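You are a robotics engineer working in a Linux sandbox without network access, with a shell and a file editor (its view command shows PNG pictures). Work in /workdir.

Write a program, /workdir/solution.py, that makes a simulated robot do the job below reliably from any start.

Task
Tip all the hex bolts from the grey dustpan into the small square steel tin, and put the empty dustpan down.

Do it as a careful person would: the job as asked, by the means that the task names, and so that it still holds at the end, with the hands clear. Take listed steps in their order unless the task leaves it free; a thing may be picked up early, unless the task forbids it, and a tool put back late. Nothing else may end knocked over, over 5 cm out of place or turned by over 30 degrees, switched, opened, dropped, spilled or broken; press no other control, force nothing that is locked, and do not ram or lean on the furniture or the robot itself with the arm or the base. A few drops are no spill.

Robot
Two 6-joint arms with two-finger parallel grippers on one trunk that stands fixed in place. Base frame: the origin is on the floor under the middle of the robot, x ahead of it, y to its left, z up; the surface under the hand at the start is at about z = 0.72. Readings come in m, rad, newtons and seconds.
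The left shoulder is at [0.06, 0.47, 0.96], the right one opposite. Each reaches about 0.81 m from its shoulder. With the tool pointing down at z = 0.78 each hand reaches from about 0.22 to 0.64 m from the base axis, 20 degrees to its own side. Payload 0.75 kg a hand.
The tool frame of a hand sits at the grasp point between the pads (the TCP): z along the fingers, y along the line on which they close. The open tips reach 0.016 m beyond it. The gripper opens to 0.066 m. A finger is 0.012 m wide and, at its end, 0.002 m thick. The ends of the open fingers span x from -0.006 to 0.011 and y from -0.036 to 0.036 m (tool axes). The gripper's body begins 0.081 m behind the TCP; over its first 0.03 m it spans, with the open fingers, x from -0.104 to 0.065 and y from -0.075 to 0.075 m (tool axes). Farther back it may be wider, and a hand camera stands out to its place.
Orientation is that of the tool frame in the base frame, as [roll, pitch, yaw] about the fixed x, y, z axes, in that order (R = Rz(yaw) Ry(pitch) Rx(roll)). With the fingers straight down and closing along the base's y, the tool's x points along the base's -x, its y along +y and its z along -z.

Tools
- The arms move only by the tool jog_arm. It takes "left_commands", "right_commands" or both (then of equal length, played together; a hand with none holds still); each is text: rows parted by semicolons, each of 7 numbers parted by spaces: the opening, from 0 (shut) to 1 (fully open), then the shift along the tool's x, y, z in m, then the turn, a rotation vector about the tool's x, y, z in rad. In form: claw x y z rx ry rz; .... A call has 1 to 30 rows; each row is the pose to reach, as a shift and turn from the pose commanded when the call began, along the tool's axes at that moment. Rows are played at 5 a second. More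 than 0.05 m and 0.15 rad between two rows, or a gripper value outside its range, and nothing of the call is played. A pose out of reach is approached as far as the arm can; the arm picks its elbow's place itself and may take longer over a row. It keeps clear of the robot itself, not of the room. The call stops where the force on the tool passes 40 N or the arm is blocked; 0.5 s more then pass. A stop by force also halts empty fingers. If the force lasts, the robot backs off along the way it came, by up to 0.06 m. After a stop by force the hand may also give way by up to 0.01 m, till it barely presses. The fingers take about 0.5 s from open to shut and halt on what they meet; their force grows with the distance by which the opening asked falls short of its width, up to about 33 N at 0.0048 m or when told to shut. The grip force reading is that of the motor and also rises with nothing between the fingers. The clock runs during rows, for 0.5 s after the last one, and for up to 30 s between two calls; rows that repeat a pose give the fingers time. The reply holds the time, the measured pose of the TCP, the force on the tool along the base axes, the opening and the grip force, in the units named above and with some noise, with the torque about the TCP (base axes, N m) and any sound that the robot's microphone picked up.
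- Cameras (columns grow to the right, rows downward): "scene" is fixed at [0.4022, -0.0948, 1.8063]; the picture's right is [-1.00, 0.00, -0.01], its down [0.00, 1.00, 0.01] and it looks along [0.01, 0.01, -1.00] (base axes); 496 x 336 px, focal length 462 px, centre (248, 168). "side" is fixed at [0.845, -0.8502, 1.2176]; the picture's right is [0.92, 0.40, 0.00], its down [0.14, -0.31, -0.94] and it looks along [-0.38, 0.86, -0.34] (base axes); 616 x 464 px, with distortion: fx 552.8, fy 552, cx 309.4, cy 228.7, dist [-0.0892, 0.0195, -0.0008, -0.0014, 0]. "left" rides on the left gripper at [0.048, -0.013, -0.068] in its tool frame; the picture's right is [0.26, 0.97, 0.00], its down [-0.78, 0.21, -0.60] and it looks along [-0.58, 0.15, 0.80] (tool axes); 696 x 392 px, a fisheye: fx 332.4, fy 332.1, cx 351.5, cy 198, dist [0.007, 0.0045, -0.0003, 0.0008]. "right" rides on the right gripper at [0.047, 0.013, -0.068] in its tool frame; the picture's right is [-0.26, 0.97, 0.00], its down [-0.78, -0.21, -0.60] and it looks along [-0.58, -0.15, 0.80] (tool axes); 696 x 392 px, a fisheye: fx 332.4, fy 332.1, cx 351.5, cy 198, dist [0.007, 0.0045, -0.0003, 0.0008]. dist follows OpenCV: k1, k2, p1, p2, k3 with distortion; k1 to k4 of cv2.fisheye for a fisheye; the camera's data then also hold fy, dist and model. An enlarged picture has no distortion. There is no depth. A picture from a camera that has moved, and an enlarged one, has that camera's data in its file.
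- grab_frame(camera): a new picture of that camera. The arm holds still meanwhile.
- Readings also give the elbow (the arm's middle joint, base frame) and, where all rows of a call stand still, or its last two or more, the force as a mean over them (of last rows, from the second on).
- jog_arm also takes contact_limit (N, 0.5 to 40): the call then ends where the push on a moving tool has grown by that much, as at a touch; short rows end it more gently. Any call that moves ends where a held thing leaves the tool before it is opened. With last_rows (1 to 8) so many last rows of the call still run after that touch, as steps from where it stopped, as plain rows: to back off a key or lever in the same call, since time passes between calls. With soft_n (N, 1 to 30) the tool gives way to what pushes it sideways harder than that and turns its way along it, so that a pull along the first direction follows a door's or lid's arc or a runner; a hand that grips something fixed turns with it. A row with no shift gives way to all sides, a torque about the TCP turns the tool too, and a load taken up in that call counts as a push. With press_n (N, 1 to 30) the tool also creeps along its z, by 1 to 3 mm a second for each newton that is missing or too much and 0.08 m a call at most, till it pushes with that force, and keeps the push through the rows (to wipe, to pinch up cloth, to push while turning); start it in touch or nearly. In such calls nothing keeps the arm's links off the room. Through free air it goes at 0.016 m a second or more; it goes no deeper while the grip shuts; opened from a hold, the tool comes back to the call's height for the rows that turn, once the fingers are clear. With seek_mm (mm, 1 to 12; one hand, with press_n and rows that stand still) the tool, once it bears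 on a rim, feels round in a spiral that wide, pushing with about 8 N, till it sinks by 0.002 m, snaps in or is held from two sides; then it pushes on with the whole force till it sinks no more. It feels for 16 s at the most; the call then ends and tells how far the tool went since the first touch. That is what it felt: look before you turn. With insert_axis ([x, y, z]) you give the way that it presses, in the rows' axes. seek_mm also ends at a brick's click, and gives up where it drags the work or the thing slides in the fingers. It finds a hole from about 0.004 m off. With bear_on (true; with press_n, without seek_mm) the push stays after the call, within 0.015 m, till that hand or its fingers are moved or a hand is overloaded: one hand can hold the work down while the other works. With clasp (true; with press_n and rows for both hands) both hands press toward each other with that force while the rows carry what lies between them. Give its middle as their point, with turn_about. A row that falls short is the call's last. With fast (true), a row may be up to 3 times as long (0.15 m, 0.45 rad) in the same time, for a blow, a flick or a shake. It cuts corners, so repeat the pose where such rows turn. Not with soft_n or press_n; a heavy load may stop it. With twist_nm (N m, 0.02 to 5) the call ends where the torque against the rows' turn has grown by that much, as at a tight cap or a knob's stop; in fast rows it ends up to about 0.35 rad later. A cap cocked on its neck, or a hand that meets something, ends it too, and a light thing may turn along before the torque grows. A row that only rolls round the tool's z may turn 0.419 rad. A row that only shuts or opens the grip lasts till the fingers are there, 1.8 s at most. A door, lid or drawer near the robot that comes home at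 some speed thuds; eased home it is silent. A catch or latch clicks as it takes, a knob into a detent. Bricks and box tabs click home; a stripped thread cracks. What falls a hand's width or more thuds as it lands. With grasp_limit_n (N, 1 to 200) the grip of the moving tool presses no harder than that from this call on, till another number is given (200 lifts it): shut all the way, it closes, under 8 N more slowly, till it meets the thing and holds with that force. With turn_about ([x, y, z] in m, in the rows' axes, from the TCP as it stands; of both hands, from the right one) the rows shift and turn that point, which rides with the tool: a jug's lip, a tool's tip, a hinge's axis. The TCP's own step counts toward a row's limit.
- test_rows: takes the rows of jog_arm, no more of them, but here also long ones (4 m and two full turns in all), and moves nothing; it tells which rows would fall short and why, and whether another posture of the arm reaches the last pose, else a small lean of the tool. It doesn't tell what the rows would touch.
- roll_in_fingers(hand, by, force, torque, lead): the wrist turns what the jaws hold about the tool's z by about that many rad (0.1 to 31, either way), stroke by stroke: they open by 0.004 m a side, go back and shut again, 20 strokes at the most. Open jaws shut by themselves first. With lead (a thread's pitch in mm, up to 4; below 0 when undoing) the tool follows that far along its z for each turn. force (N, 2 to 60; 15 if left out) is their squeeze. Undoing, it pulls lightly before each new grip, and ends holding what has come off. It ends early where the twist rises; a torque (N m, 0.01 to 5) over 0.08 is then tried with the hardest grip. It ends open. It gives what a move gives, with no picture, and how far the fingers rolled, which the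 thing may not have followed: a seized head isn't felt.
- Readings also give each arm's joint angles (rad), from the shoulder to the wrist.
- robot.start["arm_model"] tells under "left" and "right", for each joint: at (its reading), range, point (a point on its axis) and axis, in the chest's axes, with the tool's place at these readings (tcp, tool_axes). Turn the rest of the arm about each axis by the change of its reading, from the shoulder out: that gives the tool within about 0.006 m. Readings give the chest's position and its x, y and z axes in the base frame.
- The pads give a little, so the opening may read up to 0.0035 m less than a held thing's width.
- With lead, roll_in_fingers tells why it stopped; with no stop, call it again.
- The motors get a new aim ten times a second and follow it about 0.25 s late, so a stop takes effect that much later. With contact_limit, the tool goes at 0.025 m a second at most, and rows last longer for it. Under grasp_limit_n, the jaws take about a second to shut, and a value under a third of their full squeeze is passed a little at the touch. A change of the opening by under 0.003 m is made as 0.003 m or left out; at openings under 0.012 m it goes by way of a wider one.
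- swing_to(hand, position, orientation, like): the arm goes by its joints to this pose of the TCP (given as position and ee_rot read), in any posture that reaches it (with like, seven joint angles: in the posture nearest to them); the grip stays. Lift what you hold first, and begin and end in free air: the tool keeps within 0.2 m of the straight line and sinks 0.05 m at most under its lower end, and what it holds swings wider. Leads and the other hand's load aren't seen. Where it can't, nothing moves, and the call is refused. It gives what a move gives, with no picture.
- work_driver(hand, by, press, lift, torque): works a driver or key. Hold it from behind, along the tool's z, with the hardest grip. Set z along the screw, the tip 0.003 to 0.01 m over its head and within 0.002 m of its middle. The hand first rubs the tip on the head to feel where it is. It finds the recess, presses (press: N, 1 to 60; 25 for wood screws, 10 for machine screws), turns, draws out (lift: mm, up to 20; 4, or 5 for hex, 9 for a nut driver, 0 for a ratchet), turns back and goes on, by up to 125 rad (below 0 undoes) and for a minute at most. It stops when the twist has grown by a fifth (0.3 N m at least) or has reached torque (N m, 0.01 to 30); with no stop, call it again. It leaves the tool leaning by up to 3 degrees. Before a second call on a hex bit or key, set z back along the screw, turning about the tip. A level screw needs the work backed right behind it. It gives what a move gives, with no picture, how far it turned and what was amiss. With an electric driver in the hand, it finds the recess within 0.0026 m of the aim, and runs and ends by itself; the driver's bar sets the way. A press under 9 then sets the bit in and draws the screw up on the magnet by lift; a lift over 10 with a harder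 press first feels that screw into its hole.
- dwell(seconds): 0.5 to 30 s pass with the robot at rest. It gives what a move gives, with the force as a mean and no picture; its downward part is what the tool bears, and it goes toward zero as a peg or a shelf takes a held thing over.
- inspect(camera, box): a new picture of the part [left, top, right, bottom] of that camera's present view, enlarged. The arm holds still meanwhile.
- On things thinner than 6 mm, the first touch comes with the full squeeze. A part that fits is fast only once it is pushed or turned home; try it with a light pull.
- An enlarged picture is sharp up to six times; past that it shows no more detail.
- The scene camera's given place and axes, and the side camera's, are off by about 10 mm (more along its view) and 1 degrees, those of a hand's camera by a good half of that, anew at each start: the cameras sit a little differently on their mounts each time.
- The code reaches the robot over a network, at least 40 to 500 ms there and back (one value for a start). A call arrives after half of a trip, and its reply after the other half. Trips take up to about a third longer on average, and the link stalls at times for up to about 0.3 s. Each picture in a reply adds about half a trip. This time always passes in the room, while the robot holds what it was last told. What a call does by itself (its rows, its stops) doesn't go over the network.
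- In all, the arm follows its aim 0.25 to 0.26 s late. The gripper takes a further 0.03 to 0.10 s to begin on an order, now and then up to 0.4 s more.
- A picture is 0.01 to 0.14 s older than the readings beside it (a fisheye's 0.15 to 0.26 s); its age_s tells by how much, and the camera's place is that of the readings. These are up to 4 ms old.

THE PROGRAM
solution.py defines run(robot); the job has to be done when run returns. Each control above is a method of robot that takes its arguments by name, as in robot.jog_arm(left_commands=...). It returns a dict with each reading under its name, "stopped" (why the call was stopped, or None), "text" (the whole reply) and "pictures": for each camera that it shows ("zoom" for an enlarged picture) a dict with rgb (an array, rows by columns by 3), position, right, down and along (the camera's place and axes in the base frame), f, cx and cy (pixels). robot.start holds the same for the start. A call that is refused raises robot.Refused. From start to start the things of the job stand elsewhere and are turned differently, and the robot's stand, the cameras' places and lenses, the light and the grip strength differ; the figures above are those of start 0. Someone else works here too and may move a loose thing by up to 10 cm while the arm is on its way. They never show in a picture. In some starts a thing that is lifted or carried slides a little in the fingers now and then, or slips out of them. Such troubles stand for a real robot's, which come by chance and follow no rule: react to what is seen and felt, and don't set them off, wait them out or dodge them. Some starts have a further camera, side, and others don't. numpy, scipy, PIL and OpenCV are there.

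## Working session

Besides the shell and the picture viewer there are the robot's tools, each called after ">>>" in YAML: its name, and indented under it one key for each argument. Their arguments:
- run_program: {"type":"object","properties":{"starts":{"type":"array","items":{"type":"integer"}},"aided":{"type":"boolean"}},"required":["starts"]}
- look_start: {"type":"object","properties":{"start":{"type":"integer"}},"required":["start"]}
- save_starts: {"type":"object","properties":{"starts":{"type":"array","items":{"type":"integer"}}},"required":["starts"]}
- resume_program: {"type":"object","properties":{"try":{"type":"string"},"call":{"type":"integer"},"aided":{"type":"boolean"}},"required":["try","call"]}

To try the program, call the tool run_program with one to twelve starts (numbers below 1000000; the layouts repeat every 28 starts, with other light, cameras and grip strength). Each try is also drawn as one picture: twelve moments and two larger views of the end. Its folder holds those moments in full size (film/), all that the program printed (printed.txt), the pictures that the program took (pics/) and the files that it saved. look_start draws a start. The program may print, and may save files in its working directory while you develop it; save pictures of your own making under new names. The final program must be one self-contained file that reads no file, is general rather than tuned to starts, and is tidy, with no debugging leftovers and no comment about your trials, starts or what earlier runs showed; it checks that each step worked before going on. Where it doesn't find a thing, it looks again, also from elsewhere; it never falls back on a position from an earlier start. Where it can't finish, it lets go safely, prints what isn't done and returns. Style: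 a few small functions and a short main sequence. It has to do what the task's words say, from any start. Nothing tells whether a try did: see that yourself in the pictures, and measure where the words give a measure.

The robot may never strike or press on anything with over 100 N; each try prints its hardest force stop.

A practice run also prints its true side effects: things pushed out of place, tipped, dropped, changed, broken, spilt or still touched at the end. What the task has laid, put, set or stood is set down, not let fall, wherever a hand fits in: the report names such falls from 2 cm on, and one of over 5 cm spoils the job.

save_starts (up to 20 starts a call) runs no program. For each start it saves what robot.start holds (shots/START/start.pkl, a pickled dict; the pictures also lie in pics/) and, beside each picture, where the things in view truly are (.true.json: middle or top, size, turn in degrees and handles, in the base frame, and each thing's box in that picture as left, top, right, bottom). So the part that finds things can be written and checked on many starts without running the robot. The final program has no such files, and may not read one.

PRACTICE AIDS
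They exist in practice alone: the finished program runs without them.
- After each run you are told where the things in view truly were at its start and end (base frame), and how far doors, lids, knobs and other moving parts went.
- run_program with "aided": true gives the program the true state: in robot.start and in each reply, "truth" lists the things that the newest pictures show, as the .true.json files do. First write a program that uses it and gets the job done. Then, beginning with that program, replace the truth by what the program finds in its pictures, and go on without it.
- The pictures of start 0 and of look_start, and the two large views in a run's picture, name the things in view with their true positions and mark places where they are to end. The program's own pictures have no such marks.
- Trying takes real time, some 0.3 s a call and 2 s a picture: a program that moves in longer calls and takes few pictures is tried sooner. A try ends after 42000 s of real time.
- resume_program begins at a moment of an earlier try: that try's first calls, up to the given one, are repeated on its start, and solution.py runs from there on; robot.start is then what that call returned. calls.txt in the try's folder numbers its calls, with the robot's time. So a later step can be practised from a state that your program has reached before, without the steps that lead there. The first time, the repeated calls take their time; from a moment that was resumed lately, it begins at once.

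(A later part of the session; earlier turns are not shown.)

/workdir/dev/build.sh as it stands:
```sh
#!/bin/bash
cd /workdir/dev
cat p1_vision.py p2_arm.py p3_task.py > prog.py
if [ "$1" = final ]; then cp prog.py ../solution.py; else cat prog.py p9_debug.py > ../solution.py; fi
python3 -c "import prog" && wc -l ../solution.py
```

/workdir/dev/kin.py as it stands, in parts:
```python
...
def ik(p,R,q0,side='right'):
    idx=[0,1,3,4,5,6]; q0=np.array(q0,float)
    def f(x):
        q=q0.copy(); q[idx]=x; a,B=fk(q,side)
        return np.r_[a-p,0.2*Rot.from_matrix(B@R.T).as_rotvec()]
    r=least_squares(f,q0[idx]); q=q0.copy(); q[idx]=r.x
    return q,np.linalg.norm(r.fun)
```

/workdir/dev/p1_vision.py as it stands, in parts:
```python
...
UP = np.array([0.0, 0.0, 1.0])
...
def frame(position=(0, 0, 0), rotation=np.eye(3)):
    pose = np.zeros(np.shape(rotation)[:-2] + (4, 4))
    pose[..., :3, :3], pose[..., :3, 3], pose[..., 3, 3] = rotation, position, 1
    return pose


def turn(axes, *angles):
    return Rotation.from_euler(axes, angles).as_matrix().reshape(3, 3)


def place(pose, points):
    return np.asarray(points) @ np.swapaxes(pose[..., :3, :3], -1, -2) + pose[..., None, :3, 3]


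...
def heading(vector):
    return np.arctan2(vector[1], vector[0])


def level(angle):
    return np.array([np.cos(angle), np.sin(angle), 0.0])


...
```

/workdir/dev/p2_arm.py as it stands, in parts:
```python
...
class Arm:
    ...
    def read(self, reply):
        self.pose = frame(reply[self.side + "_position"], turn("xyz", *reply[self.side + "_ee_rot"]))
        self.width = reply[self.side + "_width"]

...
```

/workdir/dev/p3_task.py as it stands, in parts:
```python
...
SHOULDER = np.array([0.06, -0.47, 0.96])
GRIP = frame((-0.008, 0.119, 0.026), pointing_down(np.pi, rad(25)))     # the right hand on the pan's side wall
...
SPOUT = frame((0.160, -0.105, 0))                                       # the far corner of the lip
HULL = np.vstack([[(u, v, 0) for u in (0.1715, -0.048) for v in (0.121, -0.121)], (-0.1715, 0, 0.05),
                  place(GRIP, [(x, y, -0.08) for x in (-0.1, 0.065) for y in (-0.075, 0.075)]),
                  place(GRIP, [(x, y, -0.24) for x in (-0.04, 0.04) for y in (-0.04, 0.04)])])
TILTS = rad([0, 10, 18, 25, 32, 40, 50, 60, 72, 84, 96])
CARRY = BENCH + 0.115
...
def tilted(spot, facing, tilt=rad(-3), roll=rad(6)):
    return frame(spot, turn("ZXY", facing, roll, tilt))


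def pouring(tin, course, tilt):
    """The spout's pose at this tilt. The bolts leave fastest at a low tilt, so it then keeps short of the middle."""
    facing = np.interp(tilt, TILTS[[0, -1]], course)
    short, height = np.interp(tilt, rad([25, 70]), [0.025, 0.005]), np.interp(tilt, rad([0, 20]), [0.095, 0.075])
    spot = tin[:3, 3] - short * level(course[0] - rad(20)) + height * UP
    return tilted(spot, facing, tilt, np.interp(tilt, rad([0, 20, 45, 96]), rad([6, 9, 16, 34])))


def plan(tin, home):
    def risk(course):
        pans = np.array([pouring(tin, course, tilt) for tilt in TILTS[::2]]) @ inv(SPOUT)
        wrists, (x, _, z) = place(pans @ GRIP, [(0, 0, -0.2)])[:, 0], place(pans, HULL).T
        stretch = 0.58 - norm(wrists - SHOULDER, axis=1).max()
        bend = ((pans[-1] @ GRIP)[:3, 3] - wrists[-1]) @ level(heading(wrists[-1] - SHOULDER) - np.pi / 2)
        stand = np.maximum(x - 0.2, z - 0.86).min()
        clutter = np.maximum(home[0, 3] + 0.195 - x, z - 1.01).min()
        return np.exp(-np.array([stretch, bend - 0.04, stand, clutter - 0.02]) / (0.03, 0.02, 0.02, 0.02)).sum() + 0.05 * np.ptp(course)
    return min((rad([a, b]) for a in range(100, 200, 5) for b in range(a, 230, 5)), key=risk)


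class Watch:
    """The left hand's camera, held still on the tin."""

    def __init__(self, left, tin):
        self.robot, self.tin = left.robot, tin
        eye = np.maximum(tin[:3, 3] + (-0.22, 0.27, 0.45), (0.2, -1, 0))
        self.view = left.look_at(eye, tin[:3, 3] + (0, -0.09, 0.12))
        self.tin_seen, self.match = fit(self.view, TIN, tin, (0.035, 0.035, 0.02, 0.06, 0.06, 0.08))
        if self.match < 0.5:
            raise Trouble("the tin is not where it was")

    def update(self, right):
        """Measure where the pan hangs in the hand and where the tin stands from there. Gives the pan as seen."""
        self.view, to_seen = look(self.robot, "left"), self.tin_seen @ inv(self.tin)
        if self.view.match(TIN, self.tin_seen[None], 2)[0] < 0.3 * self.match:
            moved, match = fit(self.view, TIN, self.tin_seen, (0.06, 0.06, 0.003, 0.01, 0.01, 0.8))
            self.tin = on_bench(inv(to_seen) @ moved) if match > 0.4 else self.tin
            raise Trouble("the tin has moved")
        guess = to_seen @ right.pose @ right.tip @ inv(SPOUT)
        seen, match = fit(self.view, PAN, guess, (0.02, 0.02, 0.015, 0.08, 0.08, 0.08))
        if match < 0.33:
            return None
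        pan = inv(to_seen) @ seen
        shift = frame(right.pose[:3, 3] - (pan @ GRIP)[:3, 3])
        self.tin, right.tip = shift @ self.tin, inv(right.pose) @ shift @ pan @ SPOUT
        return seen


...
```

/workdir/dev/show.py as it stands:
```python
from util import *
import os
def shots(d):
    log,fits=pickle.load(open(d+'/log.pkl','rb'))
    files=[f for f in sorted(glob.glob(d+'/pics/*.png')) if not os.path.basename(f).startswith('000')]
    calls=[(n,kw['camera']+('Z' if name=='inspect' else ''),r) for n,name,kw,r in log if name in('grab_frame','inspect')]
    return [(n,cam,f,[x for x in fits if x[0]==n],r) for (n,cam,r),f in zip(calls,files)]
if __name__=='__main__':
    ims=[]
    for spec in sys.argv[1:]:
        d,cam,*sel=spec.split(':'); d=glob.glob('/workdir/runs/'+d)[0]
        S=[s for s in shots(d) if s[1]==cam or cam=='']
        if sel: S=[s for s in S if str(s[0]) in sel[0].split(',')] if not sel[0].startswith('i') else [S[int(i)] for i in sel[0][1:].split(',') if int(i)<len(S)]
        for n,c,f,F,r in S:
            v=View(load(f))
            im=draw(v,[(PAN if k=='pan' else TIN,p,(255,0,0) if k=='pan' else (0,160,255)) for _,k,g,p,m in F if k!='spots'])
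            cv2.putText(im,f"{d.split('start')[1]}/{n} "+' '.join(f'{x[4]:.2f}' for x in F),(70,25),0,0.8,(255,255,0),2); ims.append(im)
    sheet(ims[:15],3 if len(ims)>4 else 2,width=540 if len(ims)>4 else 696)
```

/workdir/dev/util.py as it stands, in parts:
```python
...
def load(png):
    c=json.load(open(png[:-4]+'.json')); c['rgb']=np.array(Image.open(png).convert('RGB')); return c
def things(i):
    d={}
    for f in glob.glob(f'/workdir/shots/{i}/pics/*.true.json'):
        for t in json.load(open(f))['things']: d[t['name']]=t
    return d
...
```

```bash
cd /workdir/dev; cat t_plan.py kin.py joints.py util.py; python3 - <<'E'
import pickle
s=pickle.load(open('/workdir/shots/0/start.pkl','rb'))
import json; print(json.dumps(s['arm_model']['right'])[:1500])
E
```

```text
from util import *
import kin
def margins(tin,home,course):
    poses = np.array([pouring(tin[:3, 3] + 0.08 * UP, course, tilt) for tilt in TILTS[::2]])
    wrists, (x, _, z) = place(poses @ GRIP, [(0, 0, -0.2)])[:, 0], place(poses, HULL).T
    bend = ((poses[-1] @ GRIP)[:3, 3] - wrists[-1]) @ level(heading(wrists[-1] - SHOULDER) - np.pi / 2)
    return np.array([norm(wrists - SHOULDER, axis=1).max(), bend, np.maximum(x - 0.2, z - 0.86).min(), np.maximum(home[0, 3] + 0.195 - x, z - 1.01).min()])
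for i in range(28):
    t=things(i); pan=frame((*t['dustpan']['centre'][:2],.72),turn('z',np.pi)); tin=frame((*t['drip tray']['centre'][:2],.72))
    c=plan(tin,pan); q=np.array([0.7,0.06,0,1.39,0,1.7,0.69]); qs=[]
    for p in TILTS:
        H=pouring(tin[:3,3]+.08*UP,c,p)@GRIP; q,e=kin.ik(H[:3,3],H[:3,:3],q); qs.append(q)
    qs=np.array(qs)
    print(i,pan[0,3],tin[:2,3],np.degrees(c).round(),margins(tin,pan,c),'elbow',qs[:,3].min().round(1),'q4',qs[-1,4].round(1),'q5',qs[:,5].min().round(1),qs[:,5].max().round(1),'q6',qs[[0,-1],6].round(1))
from base import *
from scipy.optimize import least_squares
S=pickle.load(open('/workdir/shots/0/start.pkl','rb'))
def fk(q,side='right'):
    m=S['arm_model'][side]; R=np.eye(3); t=np.zeros(3)
    for qi,at,ax,pt in zip(q,m['at'],m['axis'],m['point']):
        Ri=Rot.from_rotvec(np.array(ax)*(qi-at)).as_matrix(); pt=np.array(pt)
        t=t+R@(pt-Ri@pt); R=R@Ri
    return R@np.array(m['tcp'])+t+[0,0,0.96], R@np.array(m['tool_axes']).T
def ik(p,R,q0,side='right'):
    idx=[0,1,3,4,5,6]; q0=np.array(q0,float)
    def f(x):
        q=q0.copy(); q[idx]=x; a,B=fk(q,side)
        return np.r_[a-p,0.2*Rot.from_matrix(B@R.T).as_rotvec()]
    r=least_squares(f,q0[idx]); q=q0.copy(); q[idx]=r.x
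    return q,np.linalg.norm(r.fun)
from util import *
log,fits=pickle.load(open(sys.argv[1]+'/log.pkl','rb'))
for n,name,kw,r in log:
    if 'right_commands' in kw and int(sys.argv[2])<=n<=int(sys.argv[3]):
        H=frame(r['right_position'],turn('xyz',*r['right_ee_rot'])); w=place(H,[(0,0,-.2)])[0]
        print(n,np.array(r['right_joint angles']).round(2),'wrist',w,norm(w-SHOULDER).round(3),r['right_wrist_force'],r['right_wrist_torque'],(r['stopped'] or '')[:20])
from prog import *
import json,glob,pickle,time,sys
from PIL import Image
np.set_printoptions(precision=3,suppress=True,linewidth=170)
cv2.setNumThreads(1)
def load(png):
    c=json.load(open(png[:-4]+'.json')); c['rgb']=np.array(Image.open(png).convert('RGB')); return c
def things(i):
    d={}
    for f in glob.glob(f'/workdir/shots/{i}/pics/*.true.json'):
        for t in json.load(open(f))['things']: d[t['name']]=t
    return d
def draw(view,items,scale=1):
    im=cv2.resize(view.camera['rgb'],None,fx=scale,fy=scale,interpolation=cv2.INTER_CUBIC).copy()
    for shape,pose,col in items:
        for z in view.pixels(place(pose,shape[:,:3])):
            if abs(z)<3000: cv2.circle(im,(int(((z.real+.5)*scale-.5)*16),int(((z.imag+.5)*scale-.5)*16)),20,col,-1,cv2.LINE_AA,4)
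    return im
def sheet(ims,cols,name='/workdir/dev/m.png',width=None):
    if width: ims=[cv2.resize(i,(width,int(i.shape[0]*width/i.shape[1])),interpolation=cv2.INTER_AREA) for i in ims]
    h=max(i.shape[0] for i in ims); w=max(i.shape[1] for i in ims)
    o=np.zeros((h*((len(ims)+cols-1)//cols),w*cols,3),np.uint8)
    for k,i in enumerate(ims):
        if i.ndim==2: i=np.dstack([i]*3)
        o[k//cols*h:k//cols*h+i.shape[0],k%cols*w:k%cols*w+i.shape[1]]=i
    Image.fromarray(o).save(name)
def ypr(p): return Rotation.from_matrix(p[:3,:3]).as_euler('ZYX',degrees=True)
{"at": [0.68749, 0.05637, 0.0, 1.38858, 0.00209, 1.70396, 0.68626], "range": [[-3.05433, 3.05433], [-1.81514, 1.22173], [0.0, 0.0], [0.03491, 3.10669], [-3.05433, 3.05433], [-1.8326, 2.19911], [-3.05433, 3.05433]], "point": [[0.06, -0.47, -0.048], [0.06, -0.47, 0.0], [0.06, -0.47, 0.0], [0.119, -0.4216, 0.2962], [0.2723, -0.2956, 0.3213], [0.349, -0.2327, 0.3339], [0.3483, -0.233, 0.2291]], "axis": [[0.0, 0.0, 1.0], [-0.6346, 0.7728, 0.0], [0.0, 0.0, 0.0], [-0.6346, 0.7728, 0.0], [0.7667, 0.6296, 0.1256], [-0.6348, 0.7727, 0.002], [-0.0068, -0.003, -1.0]], "slides": [false, false, false, false, false, false, false], "tcp": [0.3477, -0.2333, 0.1341], "tool_axes": [[-1.0, -0.0007, 0.006], [-0.0007, 1.0, -0.003], [-0.006, -0.003, -1.0]]}
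```

```bash
cd /workdir/dev; cat > exits.py <<'E'
from util import *
for pat in sys.argv[1:]:
  for d in sorted(glob.glob('/workdir/runs/'+pat+'*'),key=lambda d:(d.split('_')[0],int(d.split('start')[1]))):
    try: log,fits=pickle.load(open(d+'/log.pkl','rb'))
    except Exception as e: continue
    T={}; out=[]; prev=0; pt=0
    for n,name,kw,r in log:
        C={}
        for t in r.get('truth') or []: C.setdefault(t['name'],[]).append(t)
        T.update(C)
        if 'hex bolt' in C and 'drip tray' in T and 'dustpan' in T:
            tin=T['drip tray'][0]; P=frame((*tin['centre'][:2],.72),turn('z',rad(tin['yaw']))); B=place(inv(P),[b['centre'] for b in C['hex bolt']])
            k=((abs(B[:,0])<.078)&(abs(B[:,1])<.068)&(B[:,2]<.05)).sum()
            t=T['dustpan'][0]['tilt']
            if k>prev: out+= [f"{pt}-{t}"]*(k-prev); prev=k
            pt=t
    print(d.split('/')[-1],out)
E
OMP_NUM_THREADS=1 python3 exits.py 00[5-9] 01
```

```text
009_start0 []
009_start6 ['27-30', '27-30', '27-30']
010_start0 ['27-27', '27-27', '32-40']
010_start4 ['65-74', '65-74', '65-74']
010_start22 ['24-31', '24-31', '46-58']
010_start26 ['84-95', '84-95', '84-95']
011_start1 ['21-28', '21-28', '21-28']
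011_start2 ['22-28', '28-35', '43-52']
011_start3 ['21-26', '21-26', '21-26']
011_start5 ['25-33', '25-33', '83-93']
011_start7 ['22-29', '22-29', '75-87']
011_start8 ['22-28', '22-28', '22-28']
011_start9 ['34-41', '34-41', '41-41']
011_start10 ['21-27', '21-27', '27-27']
011_start11 ['22-29', '22-29', '22-29']
011_start12 ['85-96', '85-96', '85-96']
011_start13 ['27-27', '27-27', '27-27']
011_start14 ['22-29', '75-85', '75-85']
012_start11 ['21-28', '21-28', '83-94']
012_start15 ['27-33', '27-33', '27-33']
012_start16 ['36-44', '44-54', '44-54']
012_start17 ['21-27', '27-27', '27-27']
012_start18 ['22-29', '22-29', '22-29']
012_start19 ['41-51', '96-66']
012_start20 ['23-23', '23-23', '23-23']
012_start21 ['22-29', '22-29', '22-29']
012_start23 ['22-28', '22-28', '22-28']
012_start24 ['20-29', '20-29', '29-29']
012_start25 ['21-27', '21-27', '86-96']
012_start27 ['22-32', '22-32', '22-32']
```

```bash
cd /workdir/dev; cat > t_plan.py <<'E'
from util import *
import kin, prog
from multiprocessing import Pool
def margins(tin,home,course):
    poses = np.array([prog.pouring(tin, course, tilt) for tilt in prog.TILTS])@inv(SPOUT)
    wrists, (x, _, z) = place(poses @ GRIP, [(0, 0, -0.2)])[:, 0], place(poses, HULL).T
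    bend = ((poses[-1] @ GRIP)[:3, 3] - wrists[-1]) @ level(heading(wrists[-1] - SHOULDER) - np.pi / 2)
    return np.array([norm(wrists - SHOULDER, axis=1).max(), norm(wrists - SHOULDER, axis=1).min(), bend, np.maximum(x - 0.2, z - 0.86).min(), np.maximum(home[0, 3] + 0.195 - x, z - 1.01).min(), z[5:].min()])
def one(i):
    t=things(i); pan=frame((*t['dustpan']['centre'][:2],.72),turn('z',np.pi)); tin=frame((*t['drip tray']['centre'][:2],.72))
    c=prog.plan(tin,pan); q=np.array([0.7,0.06,0,1.39,0,1.7,0.69]); qs=[]
    for p in prog.TILTS:
        H=prog.pouring(tin,c,p)@inv(SPOUT)@GRIP; q,e=kin.ik(H[:3,3],H[:3,:3],q); qs.append(q)
    qs=np.array(qs)
    return f"{i:2d} {pan[0,3]:.2f} {tin[:2,3].round(2)} {np.degrees(c).round()} {(1000*margins(tin,pan,c)).astype(int)} el {qs[:,3].min():.1f} {qs[:,3].max():.1f} q4 {qs[-1,4]:.1f} q5 {qs[:,5].min():.1f} {qs[:,5].max():.1f} q6 {qs[[0,-1],6].round(1)} jump {abs(np.diff(qs,axis=0)).max():.1f}"
if __name__=='__main__':
    print('\n'.join(Pool(4).map(one,range(28))))
E
nproc; OMP_NUM_THREADS=1 python3 t_plan.py
```

```text
2
 0 0.60 [0.4  0.04] [150. 165.] [452 424 173  43 138 901] el 1.7 1.8 q4 -2.1 q5 1.0 1.7 q6 [1.5 1.7] jump 0.2
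 1 0.55 [ 0.51 -0.04] [110. 170.] [466 382 132  62  82 901] el 1.6 2.0 q4 -2.4 q5 1.2 1.5 q6 [2.1 2. ] jump 0.3
 2 0.60 [0.56 0.02] [120. 170.] [534 458 131  97  74 901] el 1.2 1.6 q4 -2.4 q5 1.3 1.5 q6 [1.9 1.9] jump 0.3
 3 0.60 [0.46 0.11] [135. 190.] [530 445  96  62 117 901] el 1.2 1.7 q4 -2.6 q5 1.2 1.4 q6 [1.8 2. ] jump 0.4
 4 0.50 [ 0.44 -0.09] [125. 135.] [442 332 178  43 101 901] el 1.7 2.2 q4 -1.8 q5 1.0 2.0 q6 [1.8 1.6] jump 0.2
 5 0.60 [ 0.39 -0.02] [155. 155.] [416 391 180  43 127 901] el 1.8 1.9 q4 -1.9 q5 0.9 1.8 q6 [1.3 1.7] jump 0.2
 6 0.50 [0.5  0.06] [105. 180.] [533 436 116  56  44 901] el 1.2 1.7 q4 -2.5 q5 1.4 1.7 q6 [2.3 2. ] jump 0.4
 7 0.55 [0.37 0.08] [150. 170.] [474 439 171  43 114 901] el 1.5 1.7 q4 -2.1 q5 1.1 1.6 q6 [1.6 1.7] jump 0.2
 8 0.55 [ 0.46 -0.03] [130. 155.] [449 391 175  43 113 901] el 1.7 1.9 q4 -2.0 q5 1.0 1.7 q6 [1.8 1.7] jump 0.2
 9 0.50 [0.33 0.06] [155. 170.] [445 415 176  38  90 901] el 1.7 1.8 q4 -2.0 q5 1.0 1.7 q6 [1.6 1.7] jump 0.2
10 0.50 [0.37 0.07] [145. 170.] [468 419 171  42  92 901] el 1.6 1.8 q4 -2.1 q5 1.1 1.7 q6 [1.7 1.7] jump 0.2
11 0.55 [ 0.48 -0.07] [130. 145.] [444 382 180  43 104 901] el 1.7 2.0 q4 -1.9 q5 1.0 1.8 q6 [1.7 1.7] jump 0.2
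12 0.60 [0.4  0.04] [155. 165.] [446 423 173  43 121 901] el 1.7 1.8 q4 -2.1 q5 1.0 1.7 q6 [1.4 1.7] jump 0.2
13 0.50 [0.42 0.02] [130. 165.] [463 394 170  43  99 901] el 1.6 1.9 q4 -2.1 q5 1.1 1.7 q6 [1.9 1.8] jump 0.2
14 0.55 [ 0.41 -0.06] [140. 140.] [434 351 178  43 134 901] el 1.7 2.1 q4 -1.8 q5 0.9 2.0 q6 [1.6 1.6] jump 0.2
15 0.55 [0.39 0.02] [145. 160.] [446 401 178  43 124 901] el 1.7 1.9 q4 -2.0 q5 1.0 1.8 q6 [1.6 1.7] jump 0.2
16 0.60 [ 0.58 -0.01] [110. 170.] [528 444 122 100  68 901] el 1.2 1.7 q4 -2.5 q5 1.3 1.6 q6 [2.  1.9] jump 0.4
17 0.60 [0.43 0.07] [145. 170.] [486 441 161  43 127 901] el 1.5 1.7 q4 -2.2 q5 1.1 1.6 q6 [1.6 1.7] jump 0.2
18 0.60 [0.39 0.13] [155. 180.] [513 460 150  43 123 901] el 1.3 1.6 q4 -2.3 q5 1.2 1.5 q6 [1.4 1.8] jump 0.3
19 0.55 [0.32 0.08] [160. 170.] [455 432 176  43 123 901] el 1.6 1.7 q4 -2.0 q5 1.0 1.7 q6 [1.5 1.7] jump 0.2
20 0.50 [0.32 0.09] [160. 175.] [457 428 171  43  79 901] el 1.6 1.8 q4 -2.1 q5 1.0 1.7 q6 [1.5 1.7] jump 0.2
21 0.55 [0.36 0.15] [155. 190.] [518 449 131  43 105 901] el 1.3 1.7 q4 -2.4 q5 1.2 1.4 q6 [1.5 1.9] jump 0.3
22 0.50 [0.3 0.1] [165. 175.] [462 440 174  43  79 901] el 1.6 1.7 q4 -2.1 q5 1.0 1.7 q6 [1.4 1.7] jump 0.2
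23 0.60 [ 0.46 -0.01] [140. 155.] [458 424 176  43 129 901] el 1.6 1.8 q4 -2.0 q5 1.0 1.7 q6 [1.6 1.7] jump 0.2
24 0.60 [ 0.41 -0.06] [145. 145.] [417 361 180  43 156 901] el 1.8 2.1 q4 -1.8 q5 0.9 1.9 q6 [1.5 1.6] jump 0.2
25 0.50 [ 0.38 -0.03] [140. 145.] [440 352 179  43 105 901] el 1.7 2.1 q4 -1.8 q5 0.9 2.0 q6 [1.7 1.6] jump 0.2
26 0.55 [0.46 0.12] [130. 190.] [538 453  98  61  83 901] el 1.1 1.6 q4 -2.6 q5 1.2 1.5 q6 [1.9 2. ] jump 0.4
27 0.55 [0.51 0.03] [115. 175.] [510 426 126  73  73 901] el 1.3 1.8 q4 -2.4 q5 1.3 1.6 q6 [2.1 1.9] jump 0.4
```

```bash
cd /workdir/dev; OMP_NUM_THREADS=1 python3 show.py 012_start25:right:i2 012_start25:left:46,48 012_start25:sceneZ:i2
```

```text
(no output)
```

View /workdir/dev/m.png

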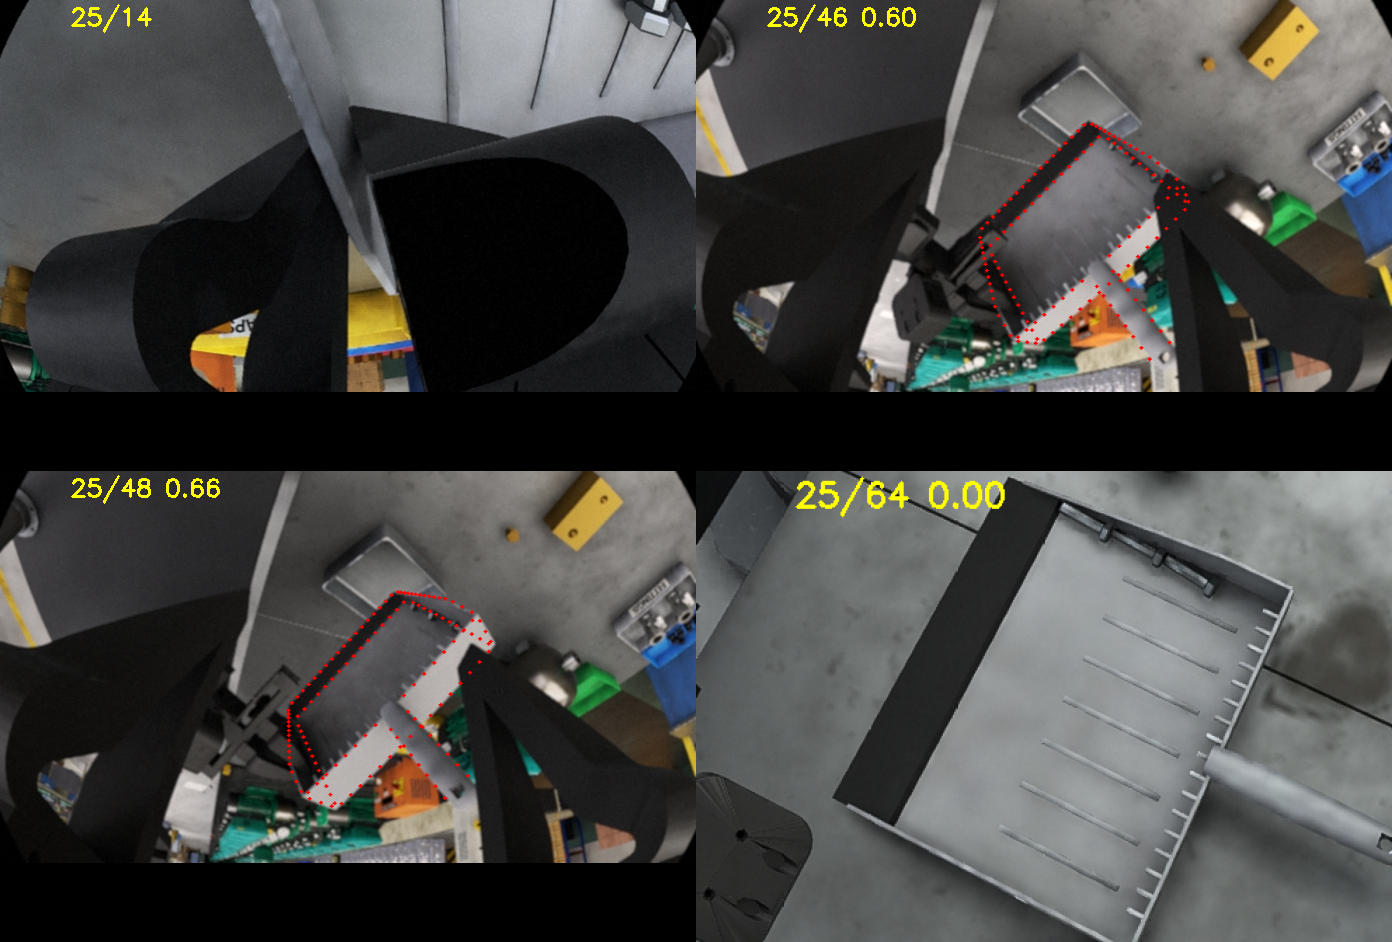

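```bash
cd /workdir/dev; for d in ../runs/011* ../runs/012*; do echo -n "$(basename $d) "; awk '$3=="take" && $4=="r" {g=$0} $3=="put_down"{p=$0} $3=="let_go"{l=$0} END{print g; print p; print l}' $d/out.txt | sed 's/  */ /g; s/\[ /[/g; s/ F\[[^]]*\]//; s/ b\[.*//; s/^ *[0-9]* [0-9.]* [a-z_]* r//; s/ f0.72//; s/ w[0-9.]* |//' | tr '\n' ';'; echo; done
```

```text
011_start1  [553 -421 747] pan[545 -288 752] y-179.0 t0; [516 -422 829] pan[543 -287 752] y-178.0 t0;;
011_start10  [491 -373 747] pan[497 -245 752] y-180.0 t0; [452 -371 829] pan[489 -245 752] y-179.0 t0;;
011_start11  [538 -467 746] pan[523 -342 752] y-178.0 t0; [496 -465 829] pan[525 -342 752] y-178.0 t0;;
011_start12  [593 -426 744] pan[598 -303 752] y180.0 t0; [553 -426 821] pan[597 -304 752] y-180.0 t0;;
011_start13  [514 -376 746] pan[494 -253 752] y-178.0 t0; [477 -379 829] pan[492 -254 752] y-177.0 t0;;
011_start14  [568 -417 747] pan[548 -295 752] y-180.0 t0; [527 -418 823] pan[550 -294 752] y180.0 t0;;
011_start2  [606 -369 748] pan[598 -250 752] y180.0 t0; [563 -372 824] pan[598 -250 752] y-180.0 t0;;
011_start3  [551 -416 750] pan[552 -303 752] y180.0 t0; [495 -416 826] pan[543 -293 752] y176.0 t0;;
011_start5  [602 -417 746] pan[599 -306 752] y179.0 t0; [561 -411 824] pan[599 -306 752] y179.0 t0;;
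011_start7  [550 -325 749] pan[549 -204 752] y180.0 t0; [510 -322 829] pan[550 -204 752] y180.0 t0;;
011_start8  [552 -419 747] pan[548 -299 752] y-180.0 t0; [513 -416 829] pan[548 -299 752] y-179.0 t0;;
011_start9  [502 -372 746] pan[497 -242 752] y-179.0 t0; [465 -373 831] pan[499 -241 752] y-179.0 t0;;
012_start11  [552 -422 746] pan[547 -298 752] y-180.0 t0; [557 -427 748] pan[552 -303 752] y179.0 t0; [509 -431 824] pan[552 -304 752] y179.0 t0;
012_start15  [556 -360 747] pan[549 -254 752] y179.0 t0; [559 -361 747] pan[552 -252 753] y179.0 t0; [519 -364 824] pan[552 -252 752] y179.0 t0;
012_start16  [605 -368 744] pan[598 -250 752] y-180.0 t0; [607 -366 747] pan[598 -247 754] y-180.0 t1; [563 -369 821] pan[598 -247 752] y-180.0 t0;
012_start17  [626 -374 746] pan[598 -251 752] y180.0 t0; [628 -374 747] pan[601 -251 752] y179.0 t0; [580 -372 816] pan[598 -251 752] y178.0 t0;
012_start18  [604 -377 746] pan[599 -258 752] y179.0 t0; [603 -377 748] pan[594 -258 752] y179.0 t0; [560 -378 818] pan[594 -258 752] y179.0 t0;
012_start19  [559 -371 747] pan[550 -257 752] y179.0 t0; [564 -368 748] pan[554 -254 752] y179.0 t0; [513 -375 829] pan[532 -243 752] y174.0 t0;
012_start20  [494 -443 742] pan[505 -328 752] y179.0 t0; [497 -424 746] pan[510 -312 757] y179.0 t1; [459 -427 828] pan[511 -312 752] y179.0 t0;
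012_start21  [580 -314 745] pan[549 -200 752] y-180.0 t0; [580 -316 749] pan[552 -201 754] y180.0 t1; [538 -322 822] pan[552 -200 752] y180.0 t0;
012_start23  [603 -375 746] pan[599 -257 752] y180.0 t0; [604 -377 748] pan[602 -259 755] y179.0 t1; [565 -381 826] pan[602 -260 752] y179.0 t0;
012_start24  [600 -429 746] pan[598 -301 752] y-180.0 t0; [600 -428 749] pan[599 -300 752] y179.0 t0; [556 -426 817] pan[599 -300 752] y179.0 t0;
012_start25  [495 -418 745] pan[499 -293 752] y180.0 t0; [495 -422 745] pan[498 -297 752] y180.0 t0; [457 -420 826] pan[499 -297 752] y-180.0 t0;
012_start27  [550 -369 746] pan[548 -250 752] y-180.0 t0; [553 -369 749] pan[544 -249 752] y180.0 t0; [508 -370 821] pan[544 -249 752] y180.0 t0;
```

```bash
cd /workdir/dev; OMP_NUM_THREADS=1 python3 show.py 012_start25:right:i0,1,3,4 
```

```text
(no output)
```

View /workdir/dev/m.png

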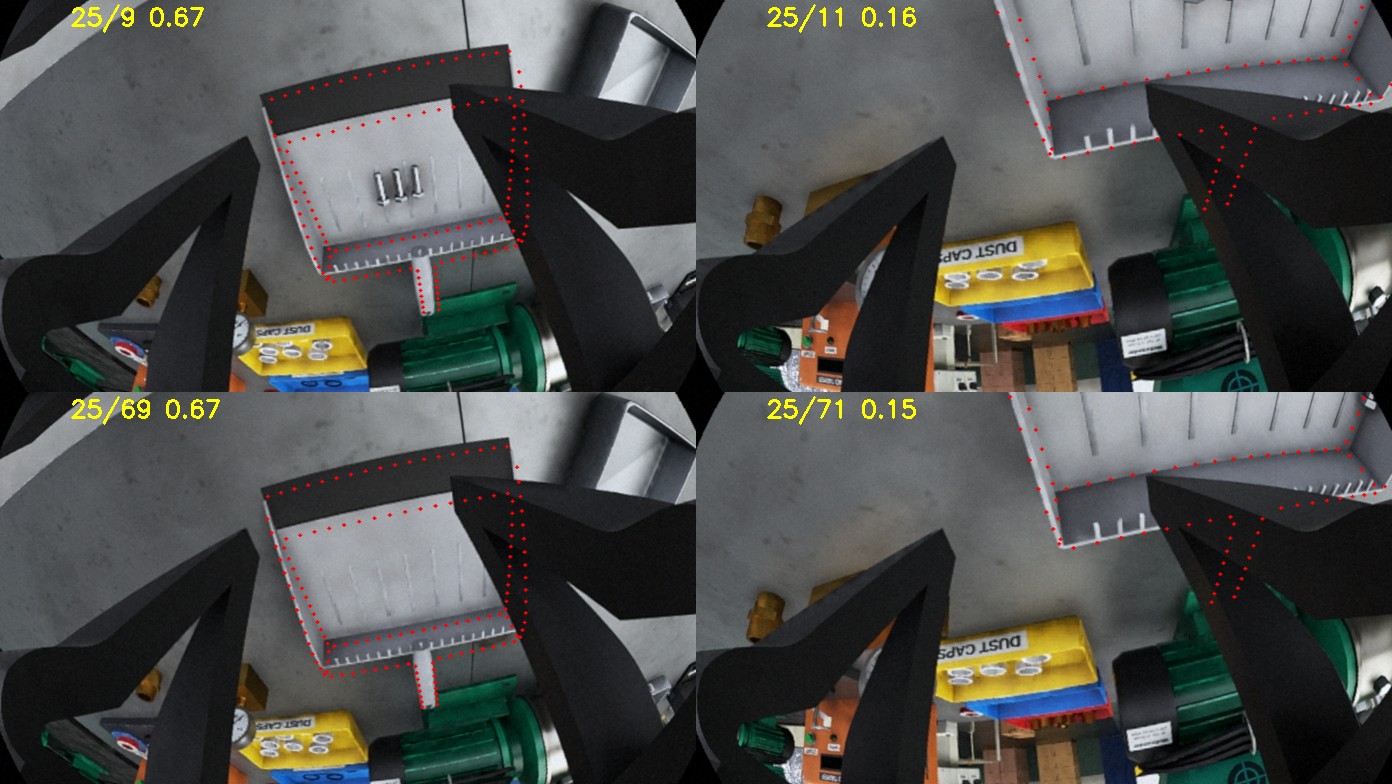

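```bash
cd /workdir/dev; cp p3_task.py p3_task_v012.py; cp p2_arm.py p2_arm_v012.py; cp p1_vision.py p1_vision_v012.py
python3 - <<'E'
s=open('p3_task.py').read()
s=s.replace("TILTS = rad([0, 10, 18, 25, 32, 40, 50, 60, 72, 84, 96])","TILTS = rad([0, 10, 18, 25, 32, 40, 50, 60, 72, 84, 94, 104, 114])")
a=s.index("def pouring"); b=s.index("class Watch")
s=s[:a]+'''def pouring(tin, course, tilt):
    """The spout's pose at this tilt. It keeps short of the tin's middle by as much as the bolts then go beyond it."""
    first, last, roll = course
    facing = np.interp(tilt, TILTS[[0, -1]], (first, last))
    short = np.interp(tilt, rad([25, 70, 114]), [0.025, 0.005, 0.030])
    height = np.interp(tilt, rad([0, 20]), [0.095, 0.075])
    spot = tin[:3, 3] - short * level(facing - rad(25)) + height * UP
    return tilted(spot, facing, tilt, np.interp(tilt, rad([0, 20, 45, 100]), [*rad([6, 9, 16]), roll]))


def plan(tin, home):
    """The course of the pour (first and last heading, last roll) that leaves the arm the most room."""
    def risk(course):
        pans = np.array([pouring(tin, course, tilt) for tilt in TILTS[::2]]) @ inv(SPOUT)
        wrists, (x, _, z) = place(pans @ GRIP, [(0, 0, -0.2)])[:, 0], place(pans, HULL).T
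        stretch = 0.58 - norm(wrists - SHOULDER, axis=1).max()
        bend = ((pans[-1] @ GRIP)[:3, 3] - wrists[-1]) @ level(heading(wrists[-1] - SHOULDER) - np.pi / 2)
        stand = np.maximum(x - 0.2, z - 0.86).min()
        behind = np.maximum(home[0, 3] + 0.195 - x, z - 1.01).min()
        room = np.array([stretch / 0.03, (bend - 0.04) / 0.02, stand / 0.02, (behind - 0.02) / 0.02])
        return np.exp(-room).sum() + 0.05 * (course[1] - course[0]) + 0.5 * course[2]
    return min((rad([a, b, roll]) for a in range(100, 200, 8) for b in range(a, 240, 8) for roll in (20, 27, 34, 41)),
               key=risk)


'''+s[b:]
open('p3_task.py','w').write(s)
E
./build.sh; time OMP_NUM_THREADS=1 python3 t_plan.py; OMP_NUM_THREADS=1 python3 summ.py 011 012 | sed 's/.*spots//' | tr '\n' ' '
```

```text
483 ../solution.py
 0 0.60 [0.4  0.04] [148. 180.  27.] [443 332  86  -4 143 821] el 1.7 2.2 q4 -2.6 q5 1.0 2.0 q6 [1.5 2.3] jump 0.2
 1 0.55 [ 0.51 -0.04] [116. 156.  41.] [500 395 120  46  85 867] el 1.4 1.9 q4 -2.5 q5 1.2 1.7 q6 [2.  1.8] jump 0.2
 2 0.60 [0.56 0.02] [124. 164.  20.] [538 423 104  43  73 797] el 1.1 1.8 q4 -2.5 q5 1.3 1.9 q6 [1.8 2.2] jump 0.2
 3 0.60 [0.46 0.11] [148. 172.  34.] [538 445 103  26  88 844] el 1.1 1.7 q4 -2.6 q5 1.2 1.7 q6 [1.5 1.9] jump 0.2
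 4 0.50 [ 0.44 -0.09] [116. 172.  34.] [387 263  69  16  93 844] el 1.9 2.4 q4 -2.7 q5 1.1 2.0 q6 [2.  2.2] jump 0.3
 5 0.60 [ 0.39 -0.02] [156. 156.  41.] [424 370 149   7 125 867] el 1.8 2.0 q4 -2.2 q5 0.9 1.9 q6 [1.3 1.7] jump 0.2
 6 0.50 [0.5  0.06] [108. 180.  20.] [540 402  69  32  41 797] el 1.1 1.9 q4 -2.8 q5 1.4 1.9 q6 [2.3 2.4] jump 0.3
 7 0.55 [0.37 0.08] [148. 172.  41.] [488 401 121   7 124 867] el 1.5 1.9 q4 -2.5 q5 1.1 1.7 q6 [1.6 1.7] jump 0.2
 8 0.55 [ 0.46 -0.03] [124. 172.  41.] [449 336  77  36 116 867] el 1.7 2.2 q4 -2.7 q5 1.1 1.7 q6 [1.9 2. ] jump 0.3
 9 0.50 [0.33 0.06] [148. 172.  41.] [466 380 133   7 122 867] el 1.6 2.0 q4 -2.4 q5 1.0 1.8 q6 [1.7 1.7] jump 0.2
10 0.50 [0.37 0.07] [140. 172.  41.] [488 392 122   7 115 867] el 1.5 1.9 q4 -2.5 q5 1.1 1.7 q6 [1.8 1.8] jump 0.2
11 0.55 [ 0.48 -0.07] [124. 164.  41.] [433 327  97  36 106 867] el 1.7 2.2 q4 -2.6 q5 1.0 1.8 q6 [1.8 1.9] jump 0.3
12 0.60 [0.4  0.04] [156. 164.  41.] [461 393 134   7 119 867] el 1.6 1.9 q4 -2.4 q5 1.0 1.8 q6 [1.4 1.7] jump 0.2
13 0.50 [0.42 0.02] [124. 180.  34.] [460 336  73  16 104 844] el 1.6 2.2 q4 -2.8 q5 1.2 1.8 q6 [2.  2.1] jump 0.3
14 0.55 [ 0.41 -0.06] [140. 140.  41.] [441 349 162   7 136 867] el 1.7 2.1 q4 -2.1 q5 0.9 2.0 q6 [1.6 1.5] jump 0.2
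15 0.55 [0.39 0.02] [148. 156.  41.] [468 406 150   7 111 867] el 1.6 1.9 q4 -2.3 q5 1.0 1.8 q6 [1.6 1.6] jump 0.2
16 0.60 [ 0.58 -0.01] [116. 164.  20.] [533 412  96  59  65 797] el 1.2 1.8 q4 -2.6 q5 1.3 2.0 q6 [1.9 2.3] jump 0.2
17 0.60 [0.43 0.07] [148. 180.  41.] [487 391  72  36 113 867] el 1.5 1.9 q4 -2.8 q5 1.1 1.6 q6 [1.5 2. ] jump 0.3
18 0.60 [0.39 0.13] [156. 188.  34.] [515 408  66  16 119 844] el 1.3 1.9 q4 -2.8 q5 1.1 1.7 q6 [1.4 2.1] jump 0.3
19 0.55 [0.32 0.08] [164. 172.  41.] [462 394 134   7 109 867] el 1.6 1.9 q4 -2.4 q5 1.0 1.7 q6 [1.4 1.7] jump 0.2
20 0.50 [0.32 0.09] [156. 172.  41.] [482 406 135   7  97 867] el 1.5 1.9 q4 -2.4 q5 1.0 1.7 q6 [1.6 1.7] jump 0.2
21 0.55 [0.36 0.15] [164. 180.  41.] [528 449 105   7  75 867] el 1.2 1.7 q4 -2.6 q5 1.2 1.5 q6 [1.3 1.8] jump 0.2
22 0.50 [0.3 0.1] [156. 180.  41.] [477 390 119   7 116 867] el 1.5 1.9 q4 -2.5 q5 1.0 1.7 q6 [1.6 1.8] jump 0.2
23 0.60 [ 0.46 -0.01] [140. 172.  41.] [449 352  83  36 123 867] el 1.7 2.1 q4 -2.7 q5 1.0 1.7 q6 [1.6 2. ] jump 0.3
24 0.60 [ 0.41 -0.06] [148. 148.  41.] [414 364 156   7 142 867] el 1.8 2.0 q4 -2.2 q5 0.8 1.9 q6 [1.4 1.6] jump 0.2
25 0.50 [ 0.38 -0.03] [140. 148.  41.] [442 349 159   7 107 867] el 1.7 2.1 q4 -2.1 q5 0.9 1.9 q6 [1.7 1.6] jump 0.2
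26 0.55 [0.46 0.12] [132. 188.  20.] [546 424  61  32  85 797] el 1.1 1.8 q4 -2.8 q5 1.3 1.9 q6 [1.8 2.4] jump 0.3
27 0.55 [0.51 0.03] [116. 172.  27.] [521 393  82  38  74 821] el 1.3 1.9 q4 -2.7 q5 1.3 1.9 q6 [2.  2.2] jump 0.3
[] [] [] [18:gather SLIP] [39:gather SLIP] [] [] [] [] [] [] [18:gather SLIP] [41:pour the tin has moved] [] [] [] [376,0,0,0,709] [637,0,0,0,355] [602,0,0,0,268] [646,0,0,0,152] [612,0,0,0,263] [531,0,0,0,743] [559,0,533,0,0,0,749] [17:gather SLIP] [567,0,0,0,449] [588,0,0,0,584] [280,0,0,0,459] [303,0,0,0,0,0,0,841] [312,0,0,0,845] 
real	0m3.607s
user	0m6.695s
sys	0m0.063s
```

```bash
cd /workdir/dev; python3 - <<'E'
s=open('p3_task.py').read()
s=s.replace("72, 84, 94, 104, 114])","72, 83, 93, 103])")
a=s.index("def pouring"); b=s.index("class Watch")
s=s[:a]+'''def pouring(tin, course, tilt):
    """The spout's pose at this tilt. It keeps short of the tin's middle by as much as the bolts then go beyond it."""
    facing = np.interp(tilt, TILTS[[0, -1]], course)
    short = np.interp(tilt, rad([25, 70, 103]), [0.025, 0.005, 0.025])
    height = np.interp(tilt, rad([0, 20, 90, 103]), [0.095, 0.075, 0.075, 0.105])
    roll = np.interp(tilt, rad([0, 20, 45, 70]), rad([6, 9, 16, 21]))
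    return tilted(tin[:3, 3] - short * level(facing - rad(25)) + height * UP, facing, tilt, roll)


def plan(tin, home):
    """The course of the pour (the pan's first and last heading) that leaves the arm the most room."""
    def risk(course):
        pans = np.array([pouring(tin, course, tilt) for tilt in TILTS]) @ inv(SPOUT)
        wrists, (x, _, z) = place(pans @ GRIP, [(0, 0, -0.2)])[:, 0], place(pans, HULL).T
        stretch = 0.58 - norm(wrists - SHOULDER, axis=1).max()
        bend = ((pans[-1] @ GRIP)[:3, 3] - wrists[-1]) @ level(heading(wrists[-1] - SHOULDER) - np.pi / 2)
        stand = np.maximum(x - 0.2, z - 0.86).min()
        behind = np.maximum(home[0, 3] + 0.195 - x, z - 1.01).min()
        room = np.array([stretch / 0.03, (bend - 0.04) / 0.02, stand / 0.02, (behind - 0.02) / 0.02])
        return np.exp(-room).sum() + 0.05 * np.ptp(course)
    return min((rad([a, b]) for a in range(100, 200, 5) for b in range(a, 230, 5)), key=risk)


'''+s[b:]
open('p3_task.py','w').write(s)
E
./build.sh; time OMP_NUM_THREADS=1 python3 t_plan.py; grep -n "platform\|stand" -i ../start0/pics/*.json | head
```

```text
481 ../solution.py
 0 0.60 [0.4  0.04] [150. 190.] [444 325  82  25 130 870] el 1.7 2.2 q4 -2.7 q5 1.0 1.8 q6 [1.5 2.4] jump 0.3
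 1 0.55 [ 0.51 -0.04] [105. 170.] [475 345 114  53  84 870] el 1.5 2.1 q4 -2.5 q5 1.3 1.8 q6 [2.2 2.3] jump 0.3
 2 0.60 [0.56 0.02] [120. 170.] [537 420 115  79  72 870] el 1.2 1.8 q4 -2.5 q5 1.3 1.6 q6 [1.9 2.2] jump 0.3
 3 0.60 [0.46 0.11] [140. 185.] [535 419  99  51 108 870] el 1.2 1.8 q4 -2.6 q5 1.2 1.6 q6 [1.6 2.3] jump 0.3
 4 0.50 [ 0.44 -0.09] [110. 175.] [382 253  98  24  93 870] el 2.0 2.5 q4 -2.6 q5 1.1 1.9 q6 [2.2 2.5] jump 0.3
 5 0.60 [ 0.39 -0.02] [150. 150.] [413 377 162  10 152 870] el 1.8 2.0 q4 -1.9 q5 0.9 2.1 q6 [1.5 2. ] jump 0.2
 6 0.50 [0.5  0.06] [105. 175.] [545 409 117  53  43 870] el 1.1 1.9 q4 -2.5 q5 1.4 1.8 q6 [2.3 2.2] jump 0.3
 7 0.55 [0.37 0.08] [145. 195.] [463 345  78  25 120 870] el 1.6 2.1 q4 -2.7 q5 1.1 1.7 q6 [1.7 2.4] jump 0.3
 8 0.55 [ 0.46 -0.03] [130. 180.] [429 310  89  37  91 870] el 1.8 2.3 q4 -2.7 q5 1.0 1.8 q6 [1.8 2.4] jump 0.3
 9 0.50 [0.33 0.06] [150. 160.] [457 399 163  10 115 870] el 1.6 1.9 q4 -1.9 q5 1.0 2.1 q6 [1.7 1.9] jump 0.2
10 0.50 [0.37 0.07] [140. 165.] [474 396 161  10 118 870] el 1.5 1.9 q4 -2.1 q5 1.1 2.0 q6 [1.8 2. ] jump 0.2
11 0.55 [ 0.48 -0.07] [125. 175.] [412 292  95  38  96 870] el 1.8 2.3 q4 -2.6 q5 1.0 1.8 q6 [1.8 2.4] jump 0.3
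12 0.60 [0.4  0.04] [150. 190.] [440 321  84  25 136 870] el 1.7 2.2 q4 -2.7 q5 1.0 1.8 q6 [1.5 2.4] jump 0.3
13 0.50 [0.42 0.02] [125. 185.] [448 325  95  25  91 870] el 1.7 2.2 q4 -2.6 q5 1.2 1.8 q6 [2.  2.4] jump 0.3
14 0.55 [ 0.41 -0.06] [140. 140.] [409 349 158  10 136 870] el 1.9 2.1 q4 -1.8 q5 0.9 2.2 q6 [1.6 1.9] jump 0.2
15 0.55 [0.39 0.02] [140. 190.] [423 304  82  20 124 870] el 1.8 2.3 q4 -2.7 q5 1.0 1.8 q6 [1.7 2.5] jump 0.3
16 0.60 [ 0.58 -0.01] [120. 160.] [533 425 136  80  61 870] el 1.2 1.8 q4 -2.4 q5 1.2 1.7 q6 [1.8 2.1] jump 0.2
17 0.60 [0.43 0.07] [150. 190.] [484 365  79  39 100 870] el 1.5 2.0 q4 -2.7 q5 1.1 1.7 q6 [1.4 2.4] jump 0.3
18 0.60 [0.39 0.13] [155. 190.] [515 400 102  23 121 870] el 1.3 1.9 q4 -2.6 q5 1.1 1.6 q6 [1.4 2.3] jump 0.3
19 0.55 [0.32 0.08] [160. 165.] [451 401 163  10 124 870] el 1.7 1.9 q4 -2.0 q5 1.0 2.0 q6 [1.5 1.9] jump 0.2
20 0.50 [0.32 0.09] [155. 170.] [460 393 161  10 101 870] el 1.6 1.9 q4 -2.1 q5 1.0 2.0 q6 [1.6 2. ] jump 0.2
21 0.55 [0.36 0.15] [150. 200.] [521 405  75  25 118 870] el 1.3 1.9 q4 -2.8 q5 1.2 1.6 q6 [1.6 2.4] jump 0.3
22 0.50 [0.3 0.1] [160. 170.] [464 405 162  10  99 870] el 1.6 1.9 q4 -2.1 q5 1.0 2.0 q6 [1.5 2. ] jump 0.2
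23 0.60 [ 0.46 -0.01] [145. 180.] [442 323  96  37  96 870] el 1.7 2.2 q4 -2.6 q5 1.0 1.8 q6 [1.4 2.4] jump 0.2
24 0.60 [ 0.41 -0.06] [150. 185.] [385 251  74  20 125 870] el 2.0 2.5 q4 -2.7 q5 0.8 1.9 q6 [1.4 2.5] jump 0.2
25 0.50 [ 0.38 -0.03] [135. 140.] [438 338 155  10 135 870] el 1.7 2.2 q4 -1.8 q5 1.0 2.2 q6 [1.8 1.8] jump 0.2
26 0.55 [0.46 0.12] [130. 185.] [546 427 101  47  88 870] el 1.1 1.8 q4 -2.6 q5 1.3 1.6 q6 [1.9 2.3] jump 0.3
27 0.55 [0.51 0.03] [115. 175.] [515 390 108  60  70 870] el 1.3 1.9 q4 -2.6 q5 1.3 1.7 q6 [2.1 2.3] jump 0.3
real	0m2.888s
user	0m5.332s
sys	0m0.056s
```

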